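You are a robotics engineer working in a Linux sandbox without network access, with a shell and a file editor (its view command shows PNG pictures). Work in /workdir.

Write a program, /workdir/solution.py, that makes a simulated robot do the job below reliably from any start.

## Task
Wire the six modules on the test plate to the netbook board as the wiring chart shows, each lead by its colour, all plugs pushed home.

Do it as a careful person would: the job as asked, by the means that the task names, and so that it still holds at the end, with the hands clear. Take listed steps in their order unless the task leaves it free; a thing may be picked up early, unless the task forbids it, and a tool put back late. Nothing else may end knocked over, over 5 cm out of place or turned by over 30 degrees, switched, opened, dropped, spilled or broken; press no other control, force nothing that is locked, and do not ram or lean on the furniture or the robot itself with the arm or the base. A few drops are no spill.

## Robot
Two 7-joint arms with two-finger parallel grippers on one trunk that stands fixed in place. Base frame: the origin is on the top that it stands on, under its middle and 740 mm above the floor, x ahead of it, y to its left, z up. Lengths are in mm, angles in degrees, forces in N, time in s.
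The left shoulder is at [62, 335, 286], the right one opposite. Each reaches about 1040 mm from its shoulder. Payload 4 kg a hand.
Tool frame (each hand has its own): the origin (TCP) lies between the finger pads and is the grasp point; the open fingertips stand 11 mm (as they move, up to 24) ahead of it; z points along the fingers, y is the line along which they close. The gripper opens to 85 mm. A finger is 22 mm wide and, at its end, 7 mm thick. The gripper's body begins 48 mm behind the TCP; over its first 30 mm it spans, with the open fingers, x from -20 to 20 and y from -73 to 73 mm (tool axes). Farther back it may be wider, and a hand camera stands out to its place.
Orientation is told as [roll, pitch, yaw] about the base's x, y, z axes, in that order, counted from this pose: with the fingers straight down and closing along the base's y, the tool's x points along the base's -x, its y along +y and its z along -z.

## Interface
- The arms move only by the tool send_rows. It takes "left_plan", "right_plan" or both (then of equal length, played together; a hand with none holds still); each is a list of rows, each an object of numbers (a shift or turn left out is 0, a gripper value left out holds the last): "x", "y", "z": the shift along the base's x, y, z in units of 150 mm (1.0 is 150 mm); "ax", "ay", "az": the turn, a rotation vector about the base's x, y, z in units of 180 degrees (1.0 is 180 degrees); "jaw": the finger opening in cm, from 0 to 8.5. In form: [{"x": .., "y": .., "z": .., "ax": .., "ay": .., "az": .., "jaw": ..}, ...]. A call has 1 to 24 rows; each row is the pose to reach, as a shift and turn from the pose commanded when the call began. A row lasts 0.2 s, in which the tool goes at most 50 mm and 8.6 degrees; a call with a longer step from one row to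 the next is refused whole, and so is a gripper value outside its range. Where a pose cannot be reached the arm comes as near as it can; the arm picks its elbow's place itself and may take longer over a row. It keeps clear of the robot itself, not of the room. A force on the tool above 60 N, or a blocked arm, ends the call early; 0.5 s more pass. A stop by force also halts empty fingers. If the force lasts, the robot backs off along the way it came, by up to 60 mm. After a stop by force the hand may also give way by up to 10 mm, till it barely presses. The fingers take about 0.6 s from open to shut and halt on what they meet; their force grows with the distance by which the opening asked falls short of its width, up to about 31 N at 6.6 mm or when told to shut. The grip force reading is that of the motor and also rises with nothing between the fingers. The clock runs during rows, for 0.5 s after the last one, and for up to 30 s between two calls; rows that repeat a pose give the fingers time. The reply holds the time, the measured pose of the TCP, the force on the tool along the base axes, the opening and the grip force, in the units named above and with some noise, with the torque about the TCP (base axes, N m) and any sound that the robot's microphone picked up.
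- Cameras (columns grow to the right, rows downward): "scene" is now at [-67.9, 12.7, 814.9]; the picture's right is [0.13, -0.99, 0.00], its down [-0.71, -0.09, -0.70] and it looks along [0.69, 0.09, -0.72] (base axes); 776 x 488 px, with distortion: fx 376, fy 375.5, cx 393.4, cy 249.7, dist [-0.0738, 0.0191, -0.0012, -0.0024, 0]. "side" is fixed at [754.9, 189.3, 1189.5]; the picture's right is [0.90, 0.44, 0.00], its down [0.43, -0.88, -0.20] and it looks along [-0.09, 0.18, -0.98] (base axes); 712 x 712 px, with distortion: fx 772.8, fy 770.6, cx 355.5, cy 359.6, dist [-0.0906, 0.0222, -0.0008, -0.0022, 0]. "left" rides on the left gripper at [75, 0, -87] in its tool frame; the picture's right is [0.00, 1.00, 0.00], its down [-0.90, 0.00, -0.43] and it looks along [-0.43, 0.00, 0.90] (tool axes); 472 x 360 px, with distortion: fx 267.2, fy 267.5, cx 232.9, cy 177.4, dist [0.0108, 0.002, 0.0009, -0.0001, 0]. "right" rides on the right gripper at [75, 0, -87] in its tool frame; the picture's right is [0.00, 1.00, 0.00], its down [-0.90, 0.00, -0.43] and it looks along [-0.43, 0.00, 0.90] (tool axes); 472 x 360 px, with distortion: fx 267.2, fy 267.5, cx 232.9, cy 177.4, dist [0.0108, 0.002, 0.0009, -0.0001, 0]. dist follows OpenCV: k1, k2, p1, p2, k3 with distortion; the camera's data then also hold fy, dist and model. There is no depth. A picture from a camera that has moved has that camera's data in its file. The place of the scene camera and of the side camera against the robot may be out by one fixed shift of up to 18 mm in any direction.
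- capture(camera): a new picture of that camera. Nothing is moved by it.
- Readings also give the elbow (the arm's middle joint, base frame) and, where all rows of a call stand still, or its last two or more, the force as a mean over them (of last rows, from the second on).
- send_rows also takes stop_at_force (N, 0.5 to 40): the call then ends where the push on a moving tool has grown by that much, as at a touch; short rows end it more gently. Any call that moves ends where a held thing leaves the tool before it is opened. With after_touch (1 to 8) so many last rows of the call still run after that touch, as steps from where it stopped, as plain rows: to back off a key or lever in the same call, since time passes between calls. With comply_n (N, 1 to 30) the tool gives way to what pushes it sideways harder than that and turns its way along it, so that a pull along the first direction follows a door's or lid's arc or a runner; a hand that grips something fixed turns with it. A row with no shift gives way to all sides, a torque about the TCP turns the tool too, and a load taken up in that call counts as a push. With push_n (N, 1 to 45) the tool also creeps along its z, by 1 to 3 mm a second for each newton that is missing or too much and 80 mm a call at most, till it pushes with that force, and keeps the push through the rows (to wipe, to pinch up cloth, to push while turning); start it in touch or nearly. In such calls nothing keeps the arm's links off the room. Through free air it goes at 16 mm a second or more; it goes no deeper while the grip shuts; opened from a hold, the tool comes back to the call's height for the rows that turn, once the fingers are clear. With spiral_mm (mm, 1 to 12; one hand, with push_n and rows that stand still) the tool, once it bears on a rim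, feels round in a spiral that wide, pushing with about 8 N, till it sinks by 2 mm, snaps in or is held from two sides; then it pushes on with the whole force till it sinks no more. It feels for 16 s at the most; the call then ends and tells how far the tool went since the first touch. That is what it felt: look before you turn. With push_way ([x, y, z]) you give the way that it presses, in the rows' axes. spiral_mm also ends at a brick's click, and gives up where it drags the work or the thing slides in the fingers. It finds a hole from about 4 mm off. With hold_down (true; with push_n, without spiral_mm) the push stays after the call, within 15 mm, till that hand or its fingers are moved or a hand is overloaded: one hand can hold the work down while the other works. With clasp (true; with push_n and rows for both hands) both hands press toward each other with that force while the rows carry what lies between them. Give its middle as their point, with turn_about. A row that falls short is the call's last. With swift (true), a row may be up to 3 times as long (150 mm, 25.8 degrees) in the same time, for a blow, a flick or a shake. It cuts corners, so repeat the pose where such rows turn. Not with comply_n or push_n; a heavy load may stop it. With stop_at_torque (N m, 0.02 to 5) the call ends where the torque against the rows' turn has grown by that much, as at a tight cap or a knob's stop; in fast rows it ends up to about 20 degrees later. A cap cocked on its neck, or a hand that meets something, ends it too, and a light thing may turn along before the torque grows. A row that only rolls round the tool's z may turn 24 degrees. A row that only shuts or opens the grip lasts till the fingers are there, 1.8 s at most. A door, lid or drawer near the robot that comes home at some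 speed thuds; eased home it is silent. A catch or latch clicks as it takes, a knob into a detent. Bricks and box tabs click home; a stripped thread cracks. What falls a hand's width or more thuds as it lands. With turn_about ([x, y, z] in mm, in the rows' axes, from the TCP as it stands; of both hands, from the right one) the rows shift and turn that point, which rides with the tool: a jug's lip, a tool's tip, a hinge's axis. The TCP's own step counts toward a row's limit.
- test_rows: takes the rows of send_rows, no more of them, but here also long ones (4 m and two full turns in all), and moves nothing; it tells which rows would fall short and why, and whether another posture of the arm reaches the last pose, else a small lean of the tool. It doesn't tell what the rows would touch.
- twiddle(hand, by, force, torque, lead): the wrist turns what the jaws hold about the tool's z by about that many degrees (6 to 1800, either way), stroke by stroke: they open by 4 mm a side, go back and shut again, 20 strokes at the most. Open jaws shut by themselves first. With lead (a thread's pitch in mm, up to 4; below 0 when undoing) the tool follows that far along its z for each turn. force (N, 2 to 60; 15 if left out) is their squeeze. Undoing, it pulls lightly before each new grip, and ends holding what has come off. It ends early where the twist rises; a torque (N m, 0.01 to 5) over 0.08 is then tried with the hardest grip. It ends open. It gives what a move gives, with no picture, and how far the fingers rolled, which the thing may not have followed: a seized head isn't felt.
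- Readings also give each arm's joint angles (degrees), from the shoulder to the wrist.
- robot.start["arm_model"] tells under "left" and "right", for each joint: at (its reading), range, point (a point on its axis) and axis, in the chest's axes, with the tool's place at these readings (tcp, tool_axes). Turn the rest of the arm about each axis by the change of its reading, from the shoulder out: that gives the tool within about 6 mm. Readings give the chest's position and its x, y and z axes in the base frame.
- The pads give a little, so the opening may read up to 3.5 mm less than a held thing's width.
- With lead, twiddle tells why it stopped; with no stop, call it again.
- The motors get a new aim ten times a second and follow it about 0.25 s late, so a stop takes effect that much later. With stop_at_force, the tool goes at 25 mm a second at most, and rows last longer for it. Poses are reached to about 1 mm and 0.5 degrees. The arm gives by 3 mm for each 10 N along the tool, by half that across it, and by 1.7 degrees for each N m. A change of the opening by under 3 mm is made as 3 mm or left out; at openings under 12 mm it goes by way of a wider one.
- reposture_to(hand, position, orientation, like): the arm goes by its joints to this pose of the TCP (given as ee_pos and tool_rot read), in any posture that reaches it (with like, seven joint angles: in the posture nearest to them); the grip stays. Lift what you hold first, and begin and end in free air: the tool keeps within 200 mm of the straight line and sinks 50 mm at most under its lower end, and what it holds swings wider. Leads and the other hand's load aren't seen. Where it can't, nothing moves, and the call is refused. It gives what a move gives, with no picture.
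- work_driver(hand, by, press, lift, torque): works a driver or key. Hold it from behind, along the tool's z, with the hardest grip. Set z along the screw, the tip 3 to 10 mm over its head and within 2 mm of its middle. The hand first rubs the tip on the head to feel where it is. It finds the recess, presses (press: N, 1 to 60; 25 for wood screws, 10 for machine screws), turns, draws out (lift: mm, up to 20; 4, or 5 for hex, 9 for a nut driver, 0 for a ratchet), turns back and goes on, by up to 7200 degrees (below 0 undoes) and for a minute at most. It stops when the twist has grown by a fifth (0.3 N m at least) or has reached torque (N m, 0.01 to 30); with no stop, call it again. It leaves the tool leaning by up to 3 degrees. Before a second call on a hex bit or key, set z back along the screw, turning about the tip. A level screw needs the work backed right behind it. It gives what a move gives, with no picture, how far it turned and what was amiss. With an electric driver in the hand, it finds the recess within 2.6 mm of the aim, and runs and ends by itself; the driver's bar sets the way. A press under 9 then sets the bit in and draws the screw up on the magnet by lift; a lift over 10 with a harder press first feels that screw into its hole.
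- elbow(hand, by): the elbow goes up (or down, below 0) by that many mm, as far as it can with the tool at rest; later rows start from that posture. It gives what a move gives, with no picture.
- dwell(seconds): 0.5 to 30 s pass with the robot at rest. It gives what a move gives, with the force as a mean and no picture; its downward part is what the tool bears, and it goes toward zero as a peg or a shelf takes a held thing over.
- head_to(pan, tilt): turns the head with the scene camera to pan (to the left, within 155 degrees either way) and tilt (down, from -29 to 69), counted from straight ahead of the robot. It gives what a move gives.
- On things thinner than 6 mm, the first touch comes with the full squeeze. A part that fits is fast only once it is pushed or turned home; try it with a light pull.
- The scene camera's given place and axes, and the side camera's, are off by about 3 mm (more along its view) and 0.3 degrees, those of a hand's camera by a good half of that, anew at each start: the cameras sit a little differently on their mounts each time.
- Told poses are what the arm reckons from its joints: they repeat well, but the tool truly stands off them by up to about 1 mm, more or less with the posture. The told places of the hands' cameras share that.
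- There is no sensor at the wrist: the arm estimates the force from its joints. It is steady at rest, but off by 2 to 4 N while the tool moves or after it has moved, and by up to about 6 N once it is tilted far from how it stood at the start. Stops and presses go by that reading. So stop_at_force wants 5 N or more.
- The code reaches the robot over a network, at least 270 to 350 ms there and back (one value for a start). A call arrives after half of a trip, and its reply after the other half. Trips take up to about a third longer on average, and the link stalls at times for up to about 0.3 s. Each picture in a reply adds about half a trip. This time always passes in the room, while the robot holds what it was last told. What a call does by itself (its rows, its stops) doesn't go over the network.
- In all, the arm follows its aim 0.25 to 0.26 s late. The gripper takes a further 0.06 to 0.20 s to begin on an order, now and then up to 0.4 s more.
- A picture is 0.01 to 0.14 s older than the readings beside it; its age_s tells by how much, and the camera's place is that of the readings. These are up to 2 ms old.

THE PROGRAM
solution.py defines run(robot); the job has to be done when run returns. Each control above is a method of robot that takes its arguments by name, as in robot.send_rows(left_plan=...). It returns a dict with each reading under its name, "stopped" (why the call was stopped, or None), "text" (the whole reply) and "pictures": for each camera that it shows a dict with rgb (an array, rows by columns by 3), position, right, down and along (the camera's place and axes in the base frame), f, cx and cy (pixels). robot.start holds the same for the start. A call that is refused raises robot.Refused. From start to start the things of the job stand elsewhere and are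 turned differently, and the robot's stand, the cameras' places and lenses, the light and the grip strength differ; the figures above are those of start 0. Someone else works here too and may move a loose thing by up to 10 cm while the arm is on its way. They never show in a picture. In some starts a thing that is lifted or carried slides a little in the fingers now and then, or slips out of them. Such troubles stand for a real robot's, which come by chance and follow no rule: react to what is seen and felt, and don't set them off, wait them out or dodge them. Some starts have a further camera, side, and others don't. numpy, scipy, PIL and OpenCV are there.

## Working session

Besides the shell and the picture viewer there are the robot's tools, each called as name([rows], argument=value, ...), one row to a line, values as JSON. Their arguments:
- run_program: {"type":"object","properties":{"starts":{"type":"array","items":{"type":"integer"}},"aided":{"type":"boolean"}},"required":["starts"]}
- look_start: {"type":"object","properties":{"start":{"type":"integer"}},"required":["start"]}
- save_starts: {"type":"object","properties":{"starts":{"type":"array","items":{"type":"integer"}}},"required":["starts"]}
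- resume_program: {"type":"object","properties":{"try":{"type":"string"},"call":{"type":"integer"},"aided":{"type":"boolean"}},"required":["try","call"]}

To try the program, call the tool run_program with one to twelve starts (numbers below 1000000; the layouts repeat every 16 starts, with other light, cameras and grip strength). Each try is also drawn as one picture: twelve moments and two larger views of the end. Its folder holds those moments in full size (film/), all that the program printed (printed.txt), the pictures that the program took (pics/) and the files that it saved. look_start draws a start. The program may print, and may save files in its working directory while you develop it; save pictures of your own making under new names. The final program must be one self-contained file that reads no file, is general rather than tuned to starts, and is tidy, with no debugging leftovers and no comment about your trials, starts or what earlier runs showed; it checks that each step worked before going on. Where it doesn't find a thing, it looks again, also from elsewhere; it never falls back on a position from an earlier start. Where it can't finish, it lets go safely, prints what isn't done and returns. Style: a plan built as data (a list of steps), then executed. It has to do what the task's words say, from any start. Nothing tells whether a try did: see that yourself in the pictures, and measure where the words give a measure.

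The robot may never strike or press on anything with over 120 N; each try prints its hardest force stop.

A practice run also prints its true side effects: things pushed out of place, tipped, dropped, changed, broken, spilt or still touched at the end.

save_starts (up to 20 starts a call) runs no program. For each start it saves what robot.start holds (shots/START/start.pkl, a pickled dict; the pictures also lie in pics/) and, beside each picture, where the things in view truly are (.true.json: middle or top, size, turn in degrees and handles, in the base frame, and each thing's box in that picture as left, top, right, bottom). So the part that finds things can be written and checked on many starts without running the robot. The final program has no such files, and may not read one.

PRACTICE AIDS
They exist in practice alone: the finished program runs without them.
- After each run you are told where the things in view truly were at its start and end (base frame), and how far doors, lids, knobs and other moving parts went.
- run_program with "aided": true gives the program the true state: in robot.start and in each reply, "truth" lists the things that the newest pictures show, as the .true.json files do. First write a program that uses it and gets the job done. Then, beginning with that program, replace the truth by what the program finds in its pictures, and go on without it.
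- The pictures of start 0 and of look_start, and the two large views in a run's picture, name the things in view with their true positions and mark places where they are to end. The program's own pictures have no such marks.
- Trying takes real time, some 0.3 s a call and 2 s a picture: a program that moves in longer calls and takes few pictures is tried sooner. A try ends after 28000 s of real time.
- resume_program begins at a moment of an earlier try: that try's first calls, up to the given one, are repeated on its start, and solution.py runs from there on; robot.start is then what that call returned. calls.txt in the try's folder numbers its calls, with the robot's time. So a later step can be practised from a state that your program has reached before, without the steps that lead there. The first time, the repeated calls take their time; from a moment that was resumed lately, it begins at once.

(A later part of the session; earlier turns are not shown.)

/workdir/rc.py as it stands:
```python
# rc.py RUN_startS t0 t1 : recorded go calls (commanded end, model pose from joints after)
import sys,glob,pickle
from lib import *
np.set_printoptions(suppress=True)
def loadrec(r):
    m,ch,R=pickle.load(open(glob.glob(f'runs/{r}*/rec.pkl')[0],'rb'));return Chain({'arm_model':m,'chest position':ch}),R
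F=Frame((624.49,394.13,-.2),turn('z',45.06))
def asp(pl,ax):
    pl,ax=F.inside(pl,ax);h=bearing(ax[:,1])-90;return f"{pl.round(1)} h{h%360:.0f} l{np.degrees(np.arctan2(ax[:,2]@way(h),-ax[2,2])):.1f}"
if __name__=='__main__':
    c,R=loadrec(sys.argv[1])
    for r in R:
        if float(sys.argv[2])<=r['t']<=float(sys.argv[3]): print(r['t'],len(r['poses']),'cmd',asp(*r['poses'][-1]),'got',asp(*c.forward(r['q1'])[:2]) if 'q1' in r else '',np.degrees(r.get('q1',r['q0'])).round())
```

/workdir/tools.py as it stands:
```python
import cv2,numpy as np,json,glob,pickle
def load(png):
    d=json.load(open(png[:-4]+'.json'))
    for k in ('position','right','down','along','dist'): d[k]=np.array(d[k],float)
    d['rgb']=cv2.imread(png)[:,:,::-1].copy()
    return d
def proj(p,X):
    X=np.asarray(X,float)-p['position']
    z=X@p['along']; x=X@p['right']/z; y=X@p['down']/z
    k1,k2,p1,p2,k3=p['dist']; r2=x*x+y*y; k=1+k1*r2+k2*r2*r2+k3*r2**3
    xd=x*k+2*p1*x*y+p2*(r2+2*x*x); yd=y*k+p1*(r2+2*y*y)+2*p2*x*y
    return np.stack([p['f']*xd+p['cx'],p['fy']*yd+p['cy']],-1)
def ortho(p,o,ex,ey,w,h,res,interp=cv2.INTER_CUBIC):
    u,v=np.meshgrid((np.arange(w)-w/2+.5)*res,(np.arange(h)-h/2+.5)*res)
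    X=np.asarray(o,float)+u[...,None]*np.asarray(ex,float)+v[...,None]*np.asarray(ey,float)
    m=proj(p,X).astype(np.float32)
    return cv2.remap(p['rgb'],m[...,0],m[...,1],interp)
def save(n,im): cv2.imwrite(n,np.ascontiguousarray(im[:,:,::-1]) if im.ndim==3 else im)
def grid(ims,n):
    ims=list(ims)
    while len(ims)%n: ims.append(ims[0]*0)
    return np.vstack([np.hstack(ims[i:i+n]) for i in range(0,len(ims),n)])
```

```bash
cd /workdir && sed -n 1,260p src/e_job.py
```

```text
# ---------------------------------------------------------------- the work

PUSH_TOUCH, PUSH_SLIDE = 3, 6                   # N at a touch, and while the tip slides over a socket
PUSH_FEEL, PUSH_MOST = 14, 38                   # N to try for the hole, and at most in it
GIVE = 0.55                                     # mm that the arm gives for each N
SEARCH_LINES = (0, 2, -2, 4, -4, 6, -6, 8)      # where the tip feels for the hole, off the socket's middle
SEARCH_WIDTH = 4.5                              # how far it slides to either side on each line
PIVOT = 1.4                                     # degrees that a plug has turned in the fingers, per mm at its tip
CABLE_PLAY = 22                                 # how far a seated cable may be off its rough course
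HANG = 215                                      # how far a lead hangs down from the hand
HOME = Pose(np.array([-30, 0, 260]), 225, 0)
HEAD_PANS = (20, 50, -15, 80, -50)              # where the head looks for the plate, one after the other
CHART_VIEWS = ((-60, 85, 275), (20, 65, 290), (-100, 40, 300), (60, 30, 300))

# Views of the plate: the x (for the sockets) or y (for the plugs) that is looked at, and the hand's heading and lean.
SOCKET_VIEWS = ((-50, 270, -15), (50, 270, 5), (0, 270, 30), (0, 180, -15), (-30, 90, 0), (0, 180, 15))
INSPECTION_VIEWS = ((15, 270, 15), (0, 270, 5), (0, 90, 5), (-15, 90, 15))


def aloft(place):
    """A place at the height where a plug lies that has fallen on the plate."""
    return np.append(place[:2], BOARD_TOP)


class Job:
    def __init__(self, robot):
        self.robot, self.room = robot, Room()
        self.arm = Arm(robot, self.room)
        self.attempt, self.plate_known = 0, False
        self.free_ends = {}         # where a loose plug of each lead should be
        self.laid_anew = set()      # the leads that have been trailed twice

    def seated_ends(self, colour):
        return [name for name in self.room.wiring[colour] if name in self.room.seated]

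    def kind(self, colour):
        return SOCKETS[self.room.wiring[colour][0]].kind

    def planner(self, colour):
        return Planner(self.arm, self.room, colour)

    # -- moving

    def move(self, target, choices, jaw=None, speed=200, rules=(lambda pose: True,), then=()):
        """Goes to a pose by a clear way, under the first rule that leaves one; a choice lists poses to pass near.

        Where the wrist has to pass its dead point, the hand may swerve first, so that it does so on another side."""
        arm = self.arm
        swerves = [[arm.pose._replace(heading=arm.pose.heading + swing).shifted(UP * 15)] for swing in (35, -35)]
        manners = [(POISED, []), *product((SURE, RISKY), [[], *swerves])]
        for (manner, swerve), allowed, vias in product(manners, rules, choices):
            router = Router(arm, self.room, arm.jaw if jaw is None else jaw, allowed)
            with suppress(Jam):
                for path in router.ways(swerve + vias, target, then, manner):
                    return arm.steer(path, speed, jaw)
        raise Trouble("no clear way")

    def travel(self, target, jaw=None, speed=200):
        """Takes the empty hand to a pose, over the top if it is far."""
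        start, target = self.arm.pose, self.arm.unwound(target)
        first, last = (pose.shifted(UP * max(190 - pose.place[2], 0)) for pose in (start, target))
        middle = Pose((first.place + last.place) / 2, (first.heading + last.heading) / 2, -10)
        direct = norm(target.place - start.place) < 140 or min(start.place[2], target.place[2]) > 150
        self.move(target, [[]] * bool(direct) + [[first, last], [first, middle, last]], jaw, speed)

    def recentre(self):
        self.travel(HOME)
        self.arm.unwind()

    def let_go(self):
        """Sets down what the hand holds, and takes the hand up into the open."""
        arm = self.arm
        if arm.jaw == 0:
            router, pose, least = Router(arm, self.room, 30), arm.pose, [0, 5, 12, 12]
            while arm.gap > 1.5 and (router.margins(pose.shifted(-UP * 10), arm.posture(pose))[:4] > least).all():
                pose = pose.shifted(-UP * 10)
            arm.go(pose, speed=80)
            arm.go(jaw=arm.gap + 14, rest=4)
        if arm.pose.place[2] < 150:
            arm.go(arm.pose.shifted(UP * 30 - 40 * arm.pose.axes[:, 2]), speed=70)
        self.travel(HOME)
        arm.unwind(always=True)

    def persist(self, action, *arguments):
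        """Does something; if that is blocked, tries again from higher up, more upright, and in the usual posture."""
        arm, troubles = self.arm, (Trouble, self.robot.Refused)
        for rise in (0, 40, 80, 80):
            with suppress(*troubles):
                higher = arm.pose.shifted(UP * rise * (arm.pose.place[2] < 280))
                arm.go(higher._replace(lean=higher.lean * (1 - rise / 200)), speed=60)
            with suppress(*troubles):
                if rise and arm.pose.place[2] > 220:
                    arm.unwind(always=True)
            with suppress(*troubles):
                return action(*arguments)

    def recover(self):
        if self.plate_known:
            self.persist(self.let_go)

    def handiest(self, options):
        """The first of some lists of poses that is easy for the arm, or else the least hard."""
        def ease(poses):
            router = Router(self.arm, self.room, 85)
            margins = [router.margins(pose, self.arm.posture(pose)) for pose in map(self.arm.unwound, poses)]
            return np.min(margins - np.array([0, 0, 0, 0, CABLE_PLAY, 0, 0]), initial=25)

        return max(options, key=ease)

    def view_from(self, pose):
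        """A picture from a pose; when a step is tried again, from a little elsewhere."""
        if self.attempt:
            elsewhere = way(100 * self.attempt) + UP / 3
            pose, = self.handiest([pose.shifted(reach * elsewhere)] for reach in (24, -24, 0))
        self.travel(pose, jaw=85)
        return self.arm.look()

    # -- finding things

    def find_plate(self):
        arm = self.arm
        arm.use_frame(Frame())
        arm.go(arm.pose.shifted(UP * max(320 - arm.pose.place[2], 0)))
        picture = self.robot.start["pictures"]["scene"]
        if self.attempt:
            self.robot.head_to(pan=HEAD_PANS[self.attempt - 1], tilt=45)
            picture = self.robot.capture(camera="scene")["pictures"]["scene"]
        arm.use_frame(Frame(*find_board(View(picture, arm.frame, on_hand=False), (550, 0), (550, 900))))
        arm.go(arm.unwound(Pose(np.array([-30, 20, 320]), 270, -10)))
        arm.use_frame(arm.frame.moved(*find_board(arm.look(), (0, 0), 250)))
        self.plate_known = True

    def read_chart(self):
        self.arm.go(Pose(np.array(CHART_VIEWS[self.attempt]), 270, -58))
        self.room.chart, self.room.wiring = read_chart(self.arm.look())
        self.recentre()

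    def calibrate(self):
        middle = UP * SOCKET_TOP
        views = [self.view_from(Pose.viewing(middle + [x, 0, 0], 235, heading, lean, 12))
                 for x, heading, lean in SOCKET_VIEWS]
        frame, self.arm.mount = register(views, self.arm.frame)
        self.arm.use_frame(frame)

    def survey_bench(self):
        for side in (1, -1):
            self.survey(side, COLOURS[0])

    def note_leads(self, view, middle, half):
        """Notes where leads lie on the bare bench."""
        grid = level_grid(middle, half, 1, 3)
        rgb, seen = view.sample(grid), view.shows(grid) & self.room.free_in(view)(grid)
        for colour in COLOURS:
            if self.room.seated & set(self.room.wiring[colour]):
                self.room.lying.pop(colour, None)
                continue
            there = ((colour_share(rgb, colour, 0.3) > 0.6) & seen).astype(np.uint8)
            _, labels, stats, _ = cv2.connectedComponentsWithStats(there)
            there &= (stats[:, cv2.CC_STAT_AREA] > 120)[labels]
            depth = cv2.distanceTransform(there, cv2.DIST_L2, 3)
            ridge = (depth > 0) & (depth >= cv2.dilate(depth, np.ones((3, 3))))
            radius = np.where(depth[ridge] > 4.5, depth[ridge] - 0.7, 1.8)
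            balls = np.column_stack([grid[ridge][:, :2], np.minimum(radius, 4), radius])[::2]
            old = self.room.lying.get(colour, np.zeros((0, 4)))
            unseen = ~(view.shows(old[:, :3]) & (abs(old[:, :2] - middle[:2]) < half).all(1))
            self.room.lying[colour] = np.vstack([old[unseen], balls])

    def survey(self, side, colour):
        """Looks over the bench on one side of the plate; gives the plugs of a colour that lie there."""
        middle = np.array([285 * side, 45, 0])
        view = self.view_from(Pose.viewing(middle, 350, 180, -20 if side > 0 else -10, 15))
        self.note_leads(view, middle, (135, 250))
        return spot_plugs([view], colour, self.kind(colour), middle, (135, 250), [5], self.room.free_in(view))

    def look_near(self, place, colour):
        """The plugs of a colour round a place on the bench, or round a place above it, wherever they lie."""
        outward = bearing(place) + 180
        pose, = self.handiest([Pose.viewing(place, 290, outward + swing, lean, 10)]
                              for swing in (0, 40, -40, 80, -80) for lean in (-20, 0, -40))
        view = self.view_from(pose)
        self.note_leads(view, place, 130)
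        if place[2] <= PLATE_TOP:
            return spot_plugs([view], colour, self.kind(colour), place, 130, [place[2]], self.room.free_in(view))
        plugs = spot_plugs([view], colour, self.kind(colour), place, 130, [place[2]], anywhere)
        return [plug for plug in plugs if is_plug(view, colour, self.kind(colour), plug)]

    def search(self, colour):
        """The loose plugs of a colour, look by look: first where its lead was last put or seen, then all over."""
        if colour in self.free_ends:
            yield self.look_near(self.free_ends[colour], colour)
        side = 1 if self.room.lying.get(colour, np.zeros((0, 4)))[:, 0].sum() >= 0 else -1
        yield self.survey(side, colour)
        yield self.survey(-side, colour)
        for place in product((-90, 90), (170, 30, -110)):
            yield self.look_near(aloft(place), colour)

    def close_poses(self, plug, grip):
        """Two close views of a plug, from either side of its line."""
        middles = (Pose.viewing(plug.middle, distance, grip.pose.heading + swing, lean, -2)
                   for distance, swing, lean in product((200, 235), (0, 25, -25), (grip.pose.lean, -42, -25)))
        return self.handiest([pose.shifted(side * way(plug.heading + 90)) for side in (35, -35)] for pose in middles)

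    def measure(self, plug, colour, grip):
        """A plug's pose from two close views."""
        kind = self.kind(colour)
        views = [self.view_from(pose) for pose in self.close_poses(plug, grip)]
        self.note_leads(views[1], plug.middle, 60)
        found = spot_plugs(views, colour, kind, plug.middle, 50, (4, 8, 13, 19, 26), anywhere)
        if not found:
            raise Trouble("the plug is not where it was seen")
        guess = min(found, key=lambda other: norm(other.middle - plug.middle))
        rolls = (0, 90) if kind == "flat" else (0,)
        fits = [fit_plug(views, colour, kind, guess._replace(roll=roll)) for roll in rolls]
        plug, misfit = min(fits, key=lambda fit: fit[1])
        if misfit > MISFIT_MOST:
            raise Trouble("what was seen is not shaped like a plug")
        rest = ground(plug.middle) + (SHAPES[kind].wide if abs(plug.roll) > 45 else SHAPES[kind].thick) / 2
        raised = np.clip((plug.middle[2] - rest - 3) / 3, 0, 1)     # a plug that is not clearly raised lies flat
        middle = plug.middle - UP * (1 - raised) * (plug.middle[2] - rest)
        return plug._replace(middle=middle, pitch=raised * plug.pitch)

    # -- picking a plug up

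    def grasp(self, grip):
        self.travel(grip.pose.shifted(UP * 30), jaw=grip.jaw, speed=120)
        self.arm.go(grip.pose.shifted(UP * 4), speed=70)
        self.arm.settle(grip.pose, grip.middle)
        self.close_on(grip)

    def close_on(self, grip):
        self.arm.go(jaw=0, rest=4)
        self.check_hold(grip)

    def holds(self, grip):
        return self.arm.jaw == 0 and abs(self.arm.gap - grip.width) <= 2

    def check_hold(self, grip):
        if not self.holds(grip):
            raise Trouble("the plug is not in the fingers")

    # -- putting a plug in

    def push(self, grip, idle, rim=np.inf):
        """Pushes the held plug down, yielding to side forces, till it snaps in or stalls.

        Gives how deep the tip got, and whether it is in the hole."""
        arm, touched = self.arm, np.inf
        while True:
            depth, force = SOCKET_TOP - arm.placed(grip.tip)[2], arm.force - idle
            if force[2] > PUSH_TOUCH:
                touched = min(touched, depth)
            entered = arm.snapped or depth > min(touched + 1, rim + 2.5)
            if arm.snapped or depth > 24 or force[2] > (PUSH_MOST if entered else PUSH_FEEL):
                return depth, entered
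            aside = GIVE * force * [1, 1, 0] * (touched < np.inf)
            arm.go(arm.pose.shifted(aside - UP * 2.5), speed=30, slack=40)

    def is_caught(self, grip):
```

```bash
cd /workdir && sed -n 260,520p src/e_job.py
```

```text
    def is_caught(self, grip):
        """Eases the push, and tells whether the tip is held from both sides."""
        arm, places = self.arm, []
        arm.go(arm.actual, speed=40, slack=40)
        middle = arm.pose
        for side in () if arm.snapped else (4, -4, 0):
            arm.go(middle.shifted(side * way(middle.heading + 90)), speed=15, rest=2, slack=40)
            places.append(arm.placed(grip.tip))
        return arm.snapped or norm(places[0] - places[1]) < 4

    def find_hole(self, grip, colour, entry):
        """Pushes the held plug into the socket under it; where the tip meets the rim, slides it to and fro.

        A tip that is off its place has mostly turned in the fingers, so the hand leans to make up for that.
        Gives whether the tip is in the hole."""
        def is_clear(lean):
            return any(other == entry for _, other in plan.entries(entry.socket, grip._replace(slant=lean)))

        arm, plan, idle = self.arm, self.planner(colour), self.arm.force
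        rim, entered = self.push(grip, idle)
        for index, along in enumerate(SEARCH_LINES):
            if entered:
                break
            lean = next(filter(is_clear, grip.slant + PIVOT * along * np.array([1, 0.5])), grip.slant)
            height = arm.pose.at(grip.tip)[2] + GIVE * ((arm.force - idle)[2] - PUSH_SLIDE)
            tip = mouth(entry.socket) * [1, 1, 0] + along * way(entry.heading) + UP * height
            line = arm.unwound(Pose.putting(grip.tip, tip, entry.heading, lean))
            side = SEARCH_WIDTH * way(entry.heading + 90) * (-1) ** index
            arm.go(line, speed=30, slack=40)
            arm.go(line.shifted(side), line.shifted(-side), line, speed=6, slack=40)
            depth, entered = self.push(grip, idle, rim)
            rim = min(rim, depth)
        return entered and self.is_caught(grip)

    def insert(self, grip, colour, entry):
        """Pushes the held plug home; if it sticks half way, takes it afresh; if that fails too, lifts it off."""
        def upright(height):
            return arm.unwound(Pose.putting(grip.tip, mouth(entry.socket) + UP * height, entry.heading, grip.slant))

        arm = self.arm
        arm.settle(upright(11), grip.tip)
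        self.check_hold(grip)
        arm.snapped = False
        with suppress(Trouble):
            regrips = 2 if self.find_hole(grip, colour, entry) else 0
            while regrips and not arm.snapped:
                regrips -= 1
                arm.go(jaw=grip.width + 10, rest=3)
                arm.settle(upright(-4), grip.tip)
                self.close_on(grip)
                self.push(grip, arm.force, -np.inf)
                arm.go(arm.actual, speed=40, slack=40)
        if not arm.snapped:
            arm.go(arm.pose.shifted(UP * 35), upright(40), speed=40, slack=40)
            raise Trouble("the plug does not go home")
        self.room.seated.add(entry.socket)
        self.withdraw(grip)

    def withdraw(self, grip):
        """Opens the fingers and draws them back along their length; more upright, if the chart is behind the hand."""
        arm = self.arm
        arm.go(jaw=grip.width + 10, rest=3)
        along, steep = (arm.pose.shifted(-70 * arm.pose._replace(lean=lean).axes[:, 2]) for lean in (arm.pose.lean, 22))
        arm.go(along if arm.room_along([along])[-1] > 4 else steep, speed=70)

    def unplug(self, colour, cable_heading):
        """Pulls out the end of a lead that is in, best from the side opposite its cable; gives the grip on it."""
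        arm, plan, (socket,) = self.arm, self.planner(colour), self.seated_ends(colour)
        grips = [plain_grip(plan.kind, slant, play=10) for slant in SLANTS]
        grip, entry = chosen(
            (cost + (grip.slant - SLANTS[0]) / 10 + (wrap(entry.heading - cable_heading) / 40) ** 2, (grip, entry))
            for grip in grips for cost, entry in plan.entries(socket, grip))
        tip = mouth(socket) + UP * (SEATED - SOCKET_TOP - BODY / 2 - SHAPES[plan.kind].tip)
        pose = plan.upright(grip, tip, entry.heading)
        self.room.trail = np.zeros((0, 3))
        self.travel(pose.shifted(UP * 60), jaw=grip.jaw, speed=120)
        arm.settle(pose, grip.middle)
        arm.go(jaw=0, rest=4)
        arm.go(pose.shifted(UP * 45), speed=20, slack=40)
        if arm.popped or self.holds(grip):
            self.room.seated.remove(socket)
        arm.popped = False
        self.check_hold(grip)
        return grip

    # -- the two ends of a lead

    def carry(self, toward, path):
        """Draws a lead up by the held plug, toward where it lies, and takes it, hanging, to the start of a path."""
        def away(pose):
            return min(norm((pose.place - end)[:2]) for end in (start, target.place))

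        def off_bench(pose):
            return pose.place[2] > min(away(pose) * 1.4, height - 45) - 30

        def over_cables(pose):
            in_reach = tall[tall[:, 2] + 15 > pose.place[2] - HANG]
            gap = level_gap(in_reach, pose.place + 30 * way(pose.heading))
            return off_bench(pose) and (away(pose) < 30 or gap > 45)

        start, target, tall, height = self.arm.pose.place, path[0], self.room.tall(), 340 if self.room.seated else 290
        lifted = Pose(np.append((start + toward)[:2], height), self.arm.pose.heading, -20)
        over = target._replace(place=np.append(target.place[:2] * 0.9, height - 15))
        middle = Pose((lifted.place + over.place) / 2, (lifted.heading + over.heading) / 2, 0)
        choices = [[lifted, over], [lifted, middle, over]]
        self.move(target, choices, speed=150, rules=(over_cables, off_bench), then=path[1:])
        self.arm.go(speed=80, rest=5)

    def set_down(self, grip, pose):
        """Lowers the held plug on to the bench, which its tip may touch early, and lets it go."""
        arm = self.arm
        arm.go(pose, speed=60, slack=40)
        arm.go(jaw=grip.width + 10, rest=3, slack=40)
        arm.go(pose.shifted(UP * 50), speed=80)

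    def lay_aside(self, colour, grip, toward):
        """Lays a lead out on the bare bench, if the hand still holds it."""
        if not self.holds(grip):
            return
        path = self.planner(colour).aside(grip)
        self.carry(toward * (self.arm.pose.place[2] < 150), path)
        self.arm.steer(path[1:-1], speed=80)
        self.free_ends[colour] = path[-1].at(grip.middle)
        self.room.lying[colour] = balls_at([pose.place * [1, 1, 0] for pose in path], 2)
        self.set_down(grip, path[-1])

    def seat_first(self, colour, grip, toward):
        """Takes the held plug to a socket of its lead, so that the other end trails on the bench, and pushes it home.

        Where that does not work, the lead is laid aside."""
        arm, plan = self.arm, self.planner(colour)
        try:
            lay = chosen([plan.lay(grip)])
            path = plan.lay_path(grip, lay)
            self.carry(toward, path)
            arm.steer(path[1:], speed=80)
            self.free_ends[colour] = landing(lay).middle
            self.insert(grip, colour, lay.entry)
            self.room.trail = trailing(lay.entry.socket, self.free_ends[colour])
        except Trouble:
            self.persist(self.lay_aside, colour, grip, toward)
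            raise

    def first_end(self, colour):
        self.recentre()
        for plugs in self.search(colour):
            plan = self.planner(colour)
            cost, choice = best((cost, (plug, grip)) for plug in plugs for cost, grip in [plan.first(plug)])
            if cost < np.inf:
                break
        else:
            raise Trouble("no plug of the lead is seen where it can be gripped")
        with self.room.trying(choice[0].middle):
            plug = self.measure(choice[0], colour, choice[1])
            grip = chosen([self.planner(colour).first(plug)])
            self.grasp(grip)
            self.arm.go(self.arm.pose.shifted(UP * 50 - way(plug.heading) * 15), speed=100)
            self.seat_first(colour, grip, -110 * way(plug.heading))

    def trailing_end(self, colour, first, socket):
        """The plug that trails from a first socket, with a grip for it; None if it is not to be had."""
        place = self.free_ends.setdefault(colour, aloft(mouth(socket)))
        for place in (place, aloft((place + mouth(first)) / 2), aloft((mouth(socket) + mouth(first)) / 2)):
            plugs = [plug for plug in self.look_near(place, colour)
                     if 45 < norm((plug.middle - mouth(first))[:2]) < CABLE + 45]
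            plan = self.planner(colour)
            cost, choice = best((cost, (plug, way_in[0])) for plug in plugs
                                for cost, way_in in [plan.second(plug, first, socket)] if cost < np.inf)
            if choice:
                return choice
        return None

    def lay_anew(self, colour, first):
        """Takes the first end out and trails the lead again; if the cable may be round a finger, lays it aside."""
        place = self.free_ends.pop(colour)
        self.room.failures.append(place)
        cable_heading = bearing(place - mouth(first))
        grip = self.unplug(colour, cable_heading)
        self.laid_anew ^= {colour}
        if colour in self.laid_anew and abs(wrap(self.arm.pose.heading - cable_heading)) < 70:
            self.seat_first(colour, grip, np.zeros(3))
        else:
            self.persist(self.lay_aside, colour, grip, np.zeros(3))

    def second_end(self, colour):
        first, socket = sorted(self.room.wiring[colour], key=lambda name: name not in self.room.seated)
        choice = self.trailing_end(colour, first, socket)
        if choice is None:
            self.lay_anew(colour, first)
            raise Trouble("the free end had to be laid out anew")
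        self.room.trail = trailing(first, choice[0].middle)
        with self.room.trying(choice[0].middle):
            plug = self.measure(choice[0], colour, choice[1])
            grip, entry = chosen([self.planner(colour).second(plug, first, socket)])
            self.grasp(grip)
        self.room.trail = np.zeros((0, 3))
        self.free_ends[colour] = plug.middle
        self.bring_over(grip, first, entry)
        try:
            self.insert(grip, colour, entry)
        except Trouble:
            if self.holds(grip):
                self.bring_over(grip, first, entry, back=True)
            raise
        del self.free_ends[colour]

    def bring_over(self, grip, first, entry, back=False):
        """Takes the held plug from the bench to its socket, or puts it back, with its cable slack all the way."""
        def tip_at(share):
            return foot + share * across + UP * (20 + np.sqrt(max(120 ** 2 - norm(share * across) ** 2, 35 ** 2)))

        def upright(tip):
            return arm.unwound(Pose.putting(grip.tip, tip, entry.heading, grip.slant))

        arm = self.arm
        foot, across = mouth(first) * [1, 1, 0], mouth(entry.socket) - mouth(first)
        out, over = way(bearing(grip.pose.place - foot)), upright(tip_at(1))
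        stops = [grip.pose.shifted(UP * 3), grip.pose.shifted(UP * 50 - out * 25),
                 Pose.putting(grip.middle, foot + 80 * out + UP * 140, grip.pose.heading, -20),
                 Pose.putting(grip.middle, foot + 0.25 * across + UP * 150, over.heading, -5),
                 upright(tip_at(0.6)), over, upright(mouth(entry.socket) + UP * 18)]
        _, lifted, *vias, above, end = stops[::-1] if back else stops
        most = max(175, *(cable_needed(first, grip, pose) + 4 for pose in (lifted, above)))
        arm.go(lifted, speed=80)
        self.move(above, [vias], speed=130, rules=[lambda pose: cable_needed(first, grip, pose) < most], then=[end])
        if back:
            self.set_down(grip, end)
        else:
            arm.go(end, speed=80)

    def effort(self, colour, after=()):
        """What it will cost to wire a lead once some others are wired; at most as much as a detour."""
        if self.seated_ends(colour):
            return 0
        room = copy(self.room)
        room.seated = room.seated.union(*(room.wiring[other] for other in after))
        room.lying = {other: balls for other, balls in room.lying.items() if other not in after}
        return min(Planner(self.arm, room, colour).lay(plain_grip(self.kind(colour), SLANTS[0]))[0], DETOUR)

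    def has_room(self, colour):
        return self.effort(colour) < DETOUR

    def wire(self, colour):
        if not self.seated_ends(colour):
            self.first_end(colour)
        if len(self.seated_ends(colour)) == 1:
            self.second_end(colour)

    # -- checking

    def inspect(self):
        """Looks the plate over from four sides; a socket that mostly shows bare has lost its plug."""
        self.arm.popped = False
        views = [self.view_from(Pose.viewing(UP * SOCKET_TOP + [0, y, 0], 270, heading, lean, 12))
                 for y, heading, lean in INSPECTION_VIEWS]
        for name in sorted(self.room.seated):
            votes = [is_bare(view, name) for view in views]
            if votes.count(True) >= max(votes.count(False), 1):
                self.room.seated.remove(name)
```

```bash
cd /workdir && cat dev.py e4.py e10.py; cat endv.py | head -50; ls runs | tail -30
```

```text
# ---------------- dev hooks
import pickle
VERB=[1];np.set_printoptions(suppress=True)
_go=Arm.go
def go(self,*a,**k):
    try: _go(self,*a,**k)
    finally:
        r=self.reply;p=self.actual;el=self.frame.inside(r['left_elbow'],np.eye(3))[0]
        ex=[l for l in r['text'].split('\n') if not l.startswith(('left_','right_','clock','chest','head ','left joints','right joints'))]
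        odd=[l for l in ex if l.strip() and 'snap' not in l]
        (VERB[0] or odd) and print(f"t={r['clock']} {p.place.round(1)} h{p.heading:.0f} l{p.lean:.0f} e{(p.place-self.pose.place).round(1)} f{self.force.round(0)} g{self.gap} q567{np.round(r['left_joint angles'][4:]).astype(int)} sw{self.chain.swing(self.angles):.0f}",r['stopped'] or '',*ex)
Arm.go=go
def note(self,tag,col,grip,cam='left'):
    print('   at',tag,self.arm.reply['clock'],'gap',self.arm.gap)
    if 'truth' not in self.robot.start: return
    try: d=self.robot.capture(camera=cam)
    except self.robot.Refused: return
    place,axes=self.arm.frame.inside(*self.arm.told())
    for t in d.get('truth',[]):
        if t['name']==col+' plug':
            c=(self.arm.frame.inside(t['centre'],np.eye(3))[0]-place)@axes
            e=(c-grip.middle)@turn('y',grip.slant)-UP*SHAPES[self.kind(col)].tip/2
            if norm(e)<30: print('   NOTE',tag,e.round(1),'tilt',t['tilt'],'yaw',round(t['yaw']-45))
Job.note=note
def setup(robot):
    J=Job(robot);J.find_plate();J.read_chart();print(J.room.chart,J.room.wiring);J.calibrate()
    print('FRAME',J.arm.frame.origin.round(2),Rotation.from_matrix(J.arm.frame.axes).as_euler('xyz',degrees=True).round(2),J.arm.mount.round(2))
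    return J
_tidy=Arm.tidy
def tidy(self,**k):
    a=self.reply;_tidy(self,**k);b=self.reply
    if a is not b and VERB[0]: print('TIDY',a['clock'],b['clock'],np.round(a['left_joint angles']),np.round(b['left_joint angles']),np.round(self.told()[0]-self.aim[0],1))
Arm.tidy=tidy
def quick(robot):
    J=Job(robot);arm=J.arm;arm.use_frame(Frame((624.49,394.13,-.2),turn('z',45.06)));arm.mount=np.array([-0.63,0.21,0.72,-0.26,0.02,0])
    J.room.chart=np.array([-13,207,1.25]);J.room.wiring={'red': ('CHARGER', 'B'), 'orange': ('DRIVE', 'F'), 'yellow': ('FAN', 'A'), 'green': ('SPEAKER', 'E'), 'blue': ('TOUCHPAD', 'C'), 'white': ('CAMERA','D')}
    arm.go(arm.pose.shifted(UP * max(320 - arm.pose.place[2], 0)));arm.go(arm.unwound(Pose(np.array([-30, 20, 320]), 270, -10)));J.recentre()
    return J
def truth(J,col,S,tag,cam='side'):
    d=J.robot.capture(camera=cam);o=[]
    for t in d.get('truth',[]):
        if t['name']==col+' plug':
            c=J.arm.frame.inside(t['centre'],np.eye(3))[0]
            o.append((c[2],f"{c.round()} r{norm((c-S)[:2]):.0f} b{bearing(c-S)%360:.0f} yaw{t['yaw']-45:.0f} tilt{t['tilt']}"))
    print(tag,d.get('taken'),min(o)[1] if o else None)
def resumed(robot,frame=((624.42,394.02,-.31),45.02),mount=(-0.22,0.02,0.99,-0.27,-0.07,0.02),chart=(-13,207,1.25)):
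    if 'arm_model' not in robot.start: robot.start['arm_model']=MODEL;robot.start['chest position']=CHEST
    J=Job(robot);arm=J.arm;arm.use_frame(Frame(frame[0],turn('z',frame[1])));arm.mount=np.array(mount);arm.jaw=min(85,arm.gap) if robot.start['left_grasp_force']<10 else 0
    J.room.chart=np.array(chart);J.room.wiring={'red': ('CHARGER', 'B'), 'orange': ('DRIVE', 'F'), 'yellow': ('FAN', 'A'), 'green': ('SPEAKER', 'E'), 'blue': ('TOUCHPAD', 'C'), 'white': ('CAMERA','D')}
    return J
MODEL={'left': {'at': [-31.05, 22.71, 11.12, 82.15, -4.42, 75.54, -137.55], 'range': [[-175.0, 175.0], [-126.0, 126.0], [-175.0, 175.0], [2.0, 145.0], [-175.0, 175.0], [-117.0, 117.0], [-175.0, 175.0]], 'point': [[60.0, 330.0, -128.3], [57.2, 334.6, 0.0], [123.5, 382.0, 194.1], [197.3, 419.1, 387.7], [350.5, 550.5, 335.3], [426.3, 619.6, 308.8], [426.5, 619.5, 141.4]], 'axis': [[0.0, 0.0, -1.0], [-0.5158, 0.8567, 0.0], [0.3308, 0.1992, 0.9225], [-0.6586, 0.7488, 0.0745], [0.7147, 0.6534, -0.2493], [-0.6748, 0.738, -0.0002], [0.0004, 0.0001, -1.0]], 'slides': [False, False, False, False, False, False, False], 'tcp': [426.6, 619.5, -0.7], 'tool_axes': [[-1.0, 0.0003, -0.0004], [0.0003, 1.0, 0.0001], [0.0004, 0.0001, -1.0]]}, 'right': {'at': [-29.7, 26.95, -42.91, 91.34, 19.24, 69.3, 162.94], 'range': [[-175.0, 175.0], [-126.0, 126.0], [-175.0, 175.0], [2.0, 145.0], [-175.0, 175.0], [-117.0, 117.0], [-175.0, 175.0]], 'point': [[60.0, -330.0, -128.3], [57.3, -334.7, 0.0], [137.0, -387.4, 187.6], [218.8, -428.7, 377.1], [404.3, -365.8, 305.5], [499.0, -336.7, 268.2], [499.1, -336.5, 100.7]], 'axis': [[0.0, 0.0, 1.0], [0.4954, 0.8686, 0.0], [-0.3936, 0.2245, -0.8914], [-0.1643, 0.9369, 0.3085], [-0.895, -0.2731, 0.3527], [-0.2918, 0.9565, 0.0003], [-0.0006, -0.0005, 1.0]], 'slides': [False, False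, False, False, False, False, False], 'tcp': [499.1, -336.4, -41.3], 'tool_axes': [[-1.0, 0.0016, -0.0006], [0.0016, 1.0, 0.0005], [0.0006, 0.0005, -1.0]]}}
CHEST=[-0.4, 0.4, 285.9]
import sys,traceback
real_run=run
_execute=carry_out
def carry_out(job,step):
    print('==',step.words,job.arm.reply['clock']);ok=_execute(job,step);JOB[0]=job
    if step.action is Job.calibrate: J=job;print(J.room.chart);print('FRAME',J.arm.frame.origin.round(2),Rotation.from_matrix(J.arm.frame.axes).as_euler('xyz',degrees=True).round(2),J.arm.mount.round(2))
    return ok
JOB=[None];TROUBLES=[]
_recover=Job.recover
def recover(self):
    e=sys.exc_info()[1]
    if e: TROUBLES.append(f"{self.arm.reply['clock']:.0f}:{str(e)[:40]}");print('TROUBLE',self.arm.reply['clock'],' < '.join(x.name for x in traceback.extract_tb(e.__traceback__)[::-1][:6]),self.arm.pose.place.round(),round(self.arm.pose.heading),round(self.arm.pose.lean),'gap',self.arm.gap)
    if e:
        a=self.arm;pickle.dump(dict(reply={k:v for k,v in a.reply.items() if k!='pictures'},aim=a.aim,pose=tuple(a.pose),frame=(a.frame.origin,a.frame.axes),jaw=a.jaw,mount=a.mount,room=self.room.__dict__,move=MOVE[:],model=self.robot.start['arm_model'],chest=self.robot.start['chest position']),open(f"trouble_{a.reply['clock']:.0f}.pkl",'wb'))
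    _recover(self)
Job.recover=recover
MOVE=[];_move=Job.move
def move(self,target,choices,*a,**k):
    MOVE[:]=[tuple(target),[[tuple(p) for p in c] for c in choices]];_move(self,target,choices,*a,**k)
Job.move=move
def run(robot):
    out=sys.stdout;sys.stdout=open('log.txt','w',buffering=1)
    try: main(robot);res='END '+(str(len(JOB[0].room.seated)) if JOB[0] else '')+' '+' | '.join(TROUBLES)
    except Exception as e:
        traceback.print_exc(file=sys.stdout);res=repr(e)+' '+' < '.join(x.name for x in traceback.extract_tb(e.__traceback__)[::-1][:5])
    sys.stdout=out;print(res[:300])
# ---- prints
def _after(cls,name,f):
    g=getattr(cls,name)
    def h(self,*a,**k):
        r=g(self,*a,**k);f(self,r,*a);return r
    setattr(cls,name,h)
def _before(cls,name,f):
    g=getattr(cls,name)
    def h(self,*a,**k):
        f(self,*a);return g(self,*a,**k)
    setattr(cls,name,h)
_fit=fit_plug
def fit_plug(views,colour,*a):
    p,m=_fit(views,colour,*a);print('   fit',len(views),colour,p.middle.round(1),np.round(p[1:],1),round(m,3));return p,m
_after(Job,'push',lambda s,r,grip,idle,*a:print('   push',round(r[0],1),(s.arm.force-idle).round(),s.arm.placed(grip.tip)[:2].round(1),r[1],s.arm.snapped))
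_after(Job,'is_caught',lambda s,r,*a:s.arm.snapped or print('   caught?',r))
_before(Job,'grasp',lambda s,g:print('   grip at',g.pose.at(g.middle).round(),'h',round(g.pose.heading),'slant',g.slant,'jaw',round(g.jaw),'t',s.arm.reply['clock']))
_before(Job,'insert',lambda s,g,c,e:print('   insert',e,'t',s.arm.reply['clock'],'gap',s.arm.gap))
_before(Job,'lay_anew',lambda s,*a:print('   lay anew'))
_after(Planner,'aside',lambda s,r,*a:print('   aside',r[-1]))
_before(Job,'carry',lambda s,t,p:print('   carry to',p[0].place.round(),round(p[0].heading)))
_bare=is_bare
def is_bare(view,name):
    r=_bare(view,name)
    if r: print('   BARE',name)
    return r
_ways=Router.ways
def ways(self,vias,target,then,manner):
    for p in _ways(self,vias,target,then,manner):
        if manner!=POISED: print('   LAX',manner,self.arm.reply['clock'],np.degrees(self.arm.angles).round(),'to',target.place.round(),round(target.heading),round(target.lean))
        yield p
Router.ways=ways
_steer=Arm.steer
def steer(self,*a,**k):
    try: _steer(self,*a,**k)
    except Jam: print('   JAM',self.reply['clock'],np.degrees(self.angles).round());TROUBLES.append('jam');raise
Arm.steer=steer
REC=[];_rows=Arm.rows
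def rows(self,poses):
    REC.append(dict(t=self.reply['clock'],q0=self.angles,poses=[self.in_base(p) for p in poses],aim=self.aim));return _rows(self,poses)
Arm.rows=rows
_go2=Arm.go
def go(self,*a,**k):
    try: _go2(self,*a,**k)
    finally:
        if REC and 'q1' not in REC[-1]: REC[-1].update(q1=self.angles,t1=self.reply['clock'])
Arm.go=go
def main(robot):
    VERB[0]=0
    try: real_run(robot)
    finally: pickle.dump((robot.start['arm_model'],robot.start['chest position'],REC),open('rec.pkl','wb'))
def main(robot):
    J=resumed(robot,frame=((624.87,393.9,-.38),45.12),chart=(64,202,-4.5));arm=J.arm;arm.jaw=0;J.room.seated=set("C D F CAMERA TOUCHPAD DRIVE SPEAKER E".split())
    def tr(tag,cams=('left',)):
        for cam in cams:
            try: d=robot.capture(camera=cam)
            except robot.Refused: continue
            for t in d.get('truth',[]):
                c=arm.frame.inside(t['centre'],np.eye(3))[0]
                if t['name']=='green plug' and c[0]>-60: print('TR',tag,cam,c.round(1),'tilt',t['tilt'],'yaw',t['yaw'],{k:v for k,v in t.items() if k not in('centre','name','tilt','yaw','box')})
    tr('stuck',('left','scene','side'))
    arm.go(arm.pose,slack=40,rest=2);tr('unloaded')
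    arm.go(jaw=25,rest=3);tr('open')
    p=arm.pose;arm.go(p.shifted(-90*p.axes[:,2]),speed=70,jaw=60);tr('back')
    for h,l in ((0,20),(90,20),(180,15),(270,25)):
        J.travel(Pose.viewing(mouth('E'),170,h,l,5),jaw=85);tr(f'view{h}')
# endv.py cols scale cx,cy,half views RUN... : zoom of the last inspection views round a place
import sys,json
from rc import *
from tools import grid
def views(run,n=4):
    d=glob.glob(f'runs/{run}*')[0];fs=sorted(glob.glob(d+'/pics/*_left.png'),key=lambda f:int(f.split('/')[-1].split('_')[0]))[-n:]
    return [(View(dict(json.load(open(f[:-3]+'json')),rgb=cv2.imread(f)[...,::-1]),F),f) for f in fs]
if __name__=='__main__':
    n,sc=int(sys.argv[1]),float(sys.argv[2]);x,y,h=map(int,sys.argv[3].split(','));ims=[]
    for run in sys.argv[5:]:
        V=views(run)
        for k in map(int,sys.argv[4]):
            v,f=V[k];u,w=v.project([x,y,50]).astype(int);im=cv2.copyMakeBorder(cv2.imread(f),200,200,200,200,0)[w+200-h:w+200+h,u+200-h:u+200+h]
            im=cv2.resize(im,None,fx=sc,fy=sc,interpolation=cv2.INTER_CUBIC);cv2.putText(im,run[-3:],(4,14),0,.5,(255,0,255),2);ims.append(im)
    cv2.imwrite('v/a.png',grid(ims,n))
039_start520
039_start521
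039_start522
039_start523
040_start519
041_start524
041_start525
041_start526
041_start527
041_start528
041_start529
041_start530
041_start531
041_start532
041_start533
041_start534
041_start535
042_start536
042_start537
042_start538
042_start539
042_start540
042_start541
042_start542
042_start543
042_start544
042_start545
042_start546
042_start547
043_start539
```

```bash
cd /workdir && cat k5.py k6.py sim.py; grep -h -i "second\|lay " runs/042_start539/log.txt | head -30
```

```text
from rc import *
def sub(a,b,n):
    for s in np.arange(1,n+1)/n:
        yield a[0]+(b[0]-a[0])*s, Rotation.from_rotvec(Rotation.from_matrix(b[1]@a[1].T).as_rotvec()*s).as_matrix()@a[1]
def predict(c,r,n=3,step=None):
    q=r['q0'];last=r['aim'];lo=999
    for p in r['poses']:
        for x in sub(last,p,n): q=(step or c.step)(q,*x);lo=min(lo,abs(np.degrees(q[5])))
        last=p
    return q,lo
if __name__=='__main__':
  out=[]
  for d in sorted(glob.glob('runs/042_*')):
    c,R=loadrec(d[5:])
    for r in R:
        if 'q1' in r and len(r['poses'])>=4 and abs(r['q1']-r['q0']).max()>.1:
            q,lo=predict(c,r);e=np.degrees(abs(q-r['q1']).max());out.append((d[5:],r,e,lo,q))
  pickle.dump(out,open('/tmp/k5.pkl','wb'))
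  E=np.array([(o[2],o[3]) for o in out])
  for a,b in ((0,5),(5,10),(10,15),(15,25),(25,200)):
    m=(E[:,1]>=a)&(E[:,1]<b);print(a,b,m.sum(),np.percentile(E[m,0],[50,80,95,100]).round(1))
  for d,r,e,lo,q in sorted(out,key=lambda o:-o[2])[:22]: print(d[9:],r['t'],len(r['poses']),'lo',round(lo),np.degrees(r['q0']).round().astype(int),'->',np.degrees(r['q1']).round().astype(int),'model',np.degrees(q).round().astype(int))
from k5 import *
out=pickle.load(open('/tmp/k5.pkl','rb'));C={d:loadrec(d)[0] for d in {o[0] for o in out}}
rows=[]
for d,r,e,lo,q in out:
    c=C[d];q=r['q0'];last=r['aim'];rate=np.zeros(7)
    for p in r['poses']:
        q0=q
        for x in sub(last,p,2): q=c.step(q,*x)
        rate=np.maximum(rate,np.degrees(abs(q-q0)));last=p
    rows.append((e,rate.max(),rate.argmax(),len(r['poses']),r['t1']-r['t']-.2*len(r['poses']),c.swing(r['q1'])-c.swing(q)))
rows=np.array(rows);pickle.dump(rows,open('/tmp/k6.pkl','wb'))
for a,b in ((0,2),(2,4),(4,6),(6,8),(8,9),(9,10),(10,11),(11,12),(12,14),(14,18),(18,25),(25,200)):
    m=(rows[:,1]>=a)&(rows[:,1]<b)
    if m.any(): print(a,b,m.sum(),np.percentile(rows[m,0],[20,50,80,95,100]).round(1),np.bincount(rows[m,2].astype(int),minlength=7),'extra t',np.percentile(rows[m,4],[10,50]).round(1))
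# offline dry run of the planning and routing over the layouts, with stand-ins for vision and contact
from fake import *
import sys,time,traceback,io,contextlib
exec(open('dev.py').read());VERB[0]=0
Job.note=lambda *a,**k:None
from charts import *
LAY=pickle.load(open('layouts.pkl','rb'))
class Sim(Job):
    def view_from(s,pose): s.travel(pose,jaw=85)
    def check_hold(s,g): pass
    def holds(s,g): return s.arm.jaw==0
    def insert(s,g,c,e):
        LAND[0]=LAST[0];return Job.insert(s,g,c,e)
    def note_leads(s,*a): s.room.lying={c:np.vstack([balls_at(np.linspace(v[0].middle,v[1].middle,40)*[1,1,.4],2)]+[balls_at([p.middle+way(p.heading)*k for k in (-8,0,8)],SHAPES[s.kind(c)].wide/2) for p in v]) for c,v in s.plugs.items() if len(v)==2}
    def measure(s,plug,colour,grip):
        g=s.robot.rng;rough=plug._replace(middle=plug.middle+g.normal(0,3,3),heading=plug.heading+g.normal(0,4))
        for p in s.close_poses(rough,grip._replace(pose=grip.pose._replace(heading=grip.pose.heading+g.normal(0,4)))): s.view_from(p)
        return plug
    def grasp(s,grip):
        s.travel(grip.pose.shifted(UP*30),jaw=grip.jaw,speed=120);s.arm.go(grip.pose,speed=70);s.arm.jaw=0
    def push(s,grip,idle,rim=0): s.arm.go(s.arm.pose.shifted(-UP*20));s.arm.snapped=True;return 9,True
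    def find_hole(s,*a):
        if FAILS and FAILS.pop(): s.arm.go(s.arm.pose.shifted(-UP*12));return False
        return Job.find_hole(s,*a)
    def set_down(s,grip,pose): Job.set_down(s,grip,pose);DOWN[0]=pose.at(grip.middle),pose.heading+180;print('DOWN',DOWN[0][0].round(),round(DOWN[0][1]%360))
    def close_on(s,grip): s.arm.jaw=0
import lib,os
FAILS=[];DOWN=[None];MISS=os.environ.get('MISS');lib.is_plug=lambda *a:True
def dumping(name):
    f=getattr(Job,name)
    def g(s,*a,**k):
        a_=s.arm;r=s.robot;st=pickle.dumps((name,a,dict(r.__dict__,log=[],start={k:v for k,v in r.start.items() if k!='pictures'}),{k:v for k,v in a_.__dict__.items() if k not in('robot',)},s.room))
        try: return f(s,*a,**k)
        except Trouble:
            open(f'/tmp/nw_{name}_{CUR[0]}_{r.t:.0f}.pkl','wb').write(st);raise
    setattr(Sim,name,g)
CUR=[''];dumping('carry');dumping('bring_over')
LAND=[0];LAST=[0];_l=lib.landing
def ld(lay): LAST[0]=_l(lay);return LAST[0]
lib.landing=ld;lib.is_bare=lambda *a:False
ROB=[0];USED=[];_w=Router.ways
def ways(self,vias,target,then,poised):
    for p in _w(self,vias,target,then,poised):
        if poised!=POISED:
            st=[f.name for f in traceback.extract_stack()];u=next(x for x in st[::-1] if x not in('ways','move','travel','view_from','g','h','<listcomp>'));USED.append(u+'!'*(poised==RISKY));print('LAX',u,self.arm.pose,target)
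        yield p
Router.ways=ways
_s=Arm.steer
def steer(self,*a,**k):
    try: _s(self,*a,**k)
    except Jam: USED.append('JAM');print('JAM',self.pose);raise
Arm.steer=steer
def stats():
    r=ROB[0];Q=np.array([q for q,_ in r.log[60:]]);sw=np.array([r.c.swing(q) for q in Q])
    return f'q6min {np.degrees(Q[:,5].min()):.0f} q5max {np.degrees(abs(Q[:,4]).max()):.0f} sw {sw.min():.0f}..{sw.max():.0f} lax {USED}'
ASIDE=[];UNPLUG=os.environ.get('UNPLUG')
def one(n,seed):
    CUR[0]=f'{seed}_{n}';rng=np.random.default_rng(seed*100+n);r=Fake(n);r.rng=rng;ROB[0]=r;USED.clear();J=Sim(r);J.plate_known=True;arm=J.arm;arm.use_frame(Frame((624.49,394.13,-.2),turn('z',45.06)))
    J.room.wiring={'red': ('CHARGER', 'B'), 'orange': ('DRIVE', 'F'), 'yellow': ('FAN', 'A'), 'green': ('SPEAKER', 'E'), 'blue': ('TOUCHPAD', 'C'), 'white': ('CAMERA','D')}
    J.plugs={c:[lying(a,bearing(a-b),J.kind(c)),lying(b,bearing(b-a),J.kind(c))] for c,(a,b) in LAY[n].items()}
    J.plugs={c:[lying(p.middle+rng.normal(0,1.5,3),p.heading+rng.normal(0,2.5),J.kind(c)) for p in v] for c,v in J.plugs.items()}
    tips=np.array([p.middle+way(p.heading)*20 for v in J.plugs.values() for p in v])
    while 1:
        J.room.chart=np.array([rng.uniform(-90,110),rng.uniform(184,300),rng.uniform(-15,15)])
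        if J.room.chart_gap(tips).min()>5 and J.room.chart[1]-abs(np.sin(np.radians(J.room.chart[2])))*210>165: break
    if n in CHARTS: J.room.chart=np.array(CHARTS[n])+rng.normal(0,[2,2,.3])
    lib.spot_plugs=lambda v,c,k,m,h,*a:[p for p in J.plugs[c] if (abs(p.middle-m)[:2]<h).all()]
    arm.go(arm.pose.shifted(UP * max(320 - arm.pose.place[2], 0)));arm.go(arm.unwound(Pose(np.array([-30, 20, 320]), 270, -10)));J.recentre();J.note_leads()
    print('chart',J.room.chart.round())
    plan=wiring_plan(J);ASIDE.append("".join(x.arguments[0][0] for x in plan))
    while plan:
        step=next((x for x in plan if x.ready(J,*x.arguments)),None)
        if step is None: ASIDE.append('notready');step=plan[0]
        elif step is not plan[0]: ASIDE.append('later:'+plan[0].arguments[0])
        plan.remove(step);col=step.arguments[0];J.room.failures.clear()
        print('==',col)
        FAILS[:]=[1]*bool(MISS)
        for k in range(4):
            DOWN[0]=None
            try: J.first_end(col);break
            except Trouble as e:
                if DOWN[0] is None or k==3: raise
                'home' in str(e) or ASIDE.append(col+':'+str(e)[:12]);J.plugs[col]=[lying(*DOWN[0],J.kind(col))];J.recover()
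        FAILS[:]=[1]*bool(MISS)
        if UNPLUG: J.lay_anew(col,J.seated_ends(col)[0]);J.room.failures=[];J.seated_ends(col) or print("ASIDE AFTER UNPLUG")
        for k in range(3):
            p=LAND[0];J.plugs[col]=[lying(p.middle+rng.normal(0,6,3),p.heading+rng.normal(0,8),J.kind(col))];J.note_leads()
            try: J.second_end(col);break
            except Trouble as e:
                if 'anew' not in str(e) and 'home' not in str(e) or k==2: raise
                'home' in str(e) or ASIDE.append('anew:'+col);J.recover()
    J.inspect();J.recover()
    return r.t
if __name__=='__main__':
  seed=int(sys.argv[1])
  for n in map(int,sys.argv[2:]):
    f=io.StringIO();t=time.time()
    try:
        with contextlib.redirect_stdout(f): T=one(n,seed)
        res=f'ok {T:.0f}s cpu {time.time()-t:.0f} {ASIDE} {stats()}';ASIDE.clear()
    except Exception as e:
        res='FAIL '+repr(e)+' '+' < '.join(f'{x.name}:{x.lineno}' for x in traceback.extract_tb(e.__traceback__)[::-1][:4])
    L=[l for l in f.getvalue().split('\n') if 'dev' not in l and l]
    open(f'/tmp/sim{n}{MISS or ""}.txt','w').write(f.getvalue())
    print(n,res,'' if res[0]=='o' else L[0]+' '+[l for l in L if '==' in l][-1]+L[-1][:120],flush=True)
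TROUBLE 927.4 insert < h < second_end < wire < carry_out [-261.  -76.   80.] 12 -40 gap 20.8
TROUBLE 977.2 check_hold < close_on < grasp < h < second_end < wire [-246.  -77.   37.] -2 -21 gap 15.7
TROUBLE 1029.3 check_hold < close_on < grasp < h < second_end < wire [-242.  -79.   35.] 2 -31 gap 15.7
   lay anew
TROUBLE 1092.5 check_hold < unplug < lay_anew < h < second_end < wire [-83.   5. 104.] 195 32 gap 14.9
```

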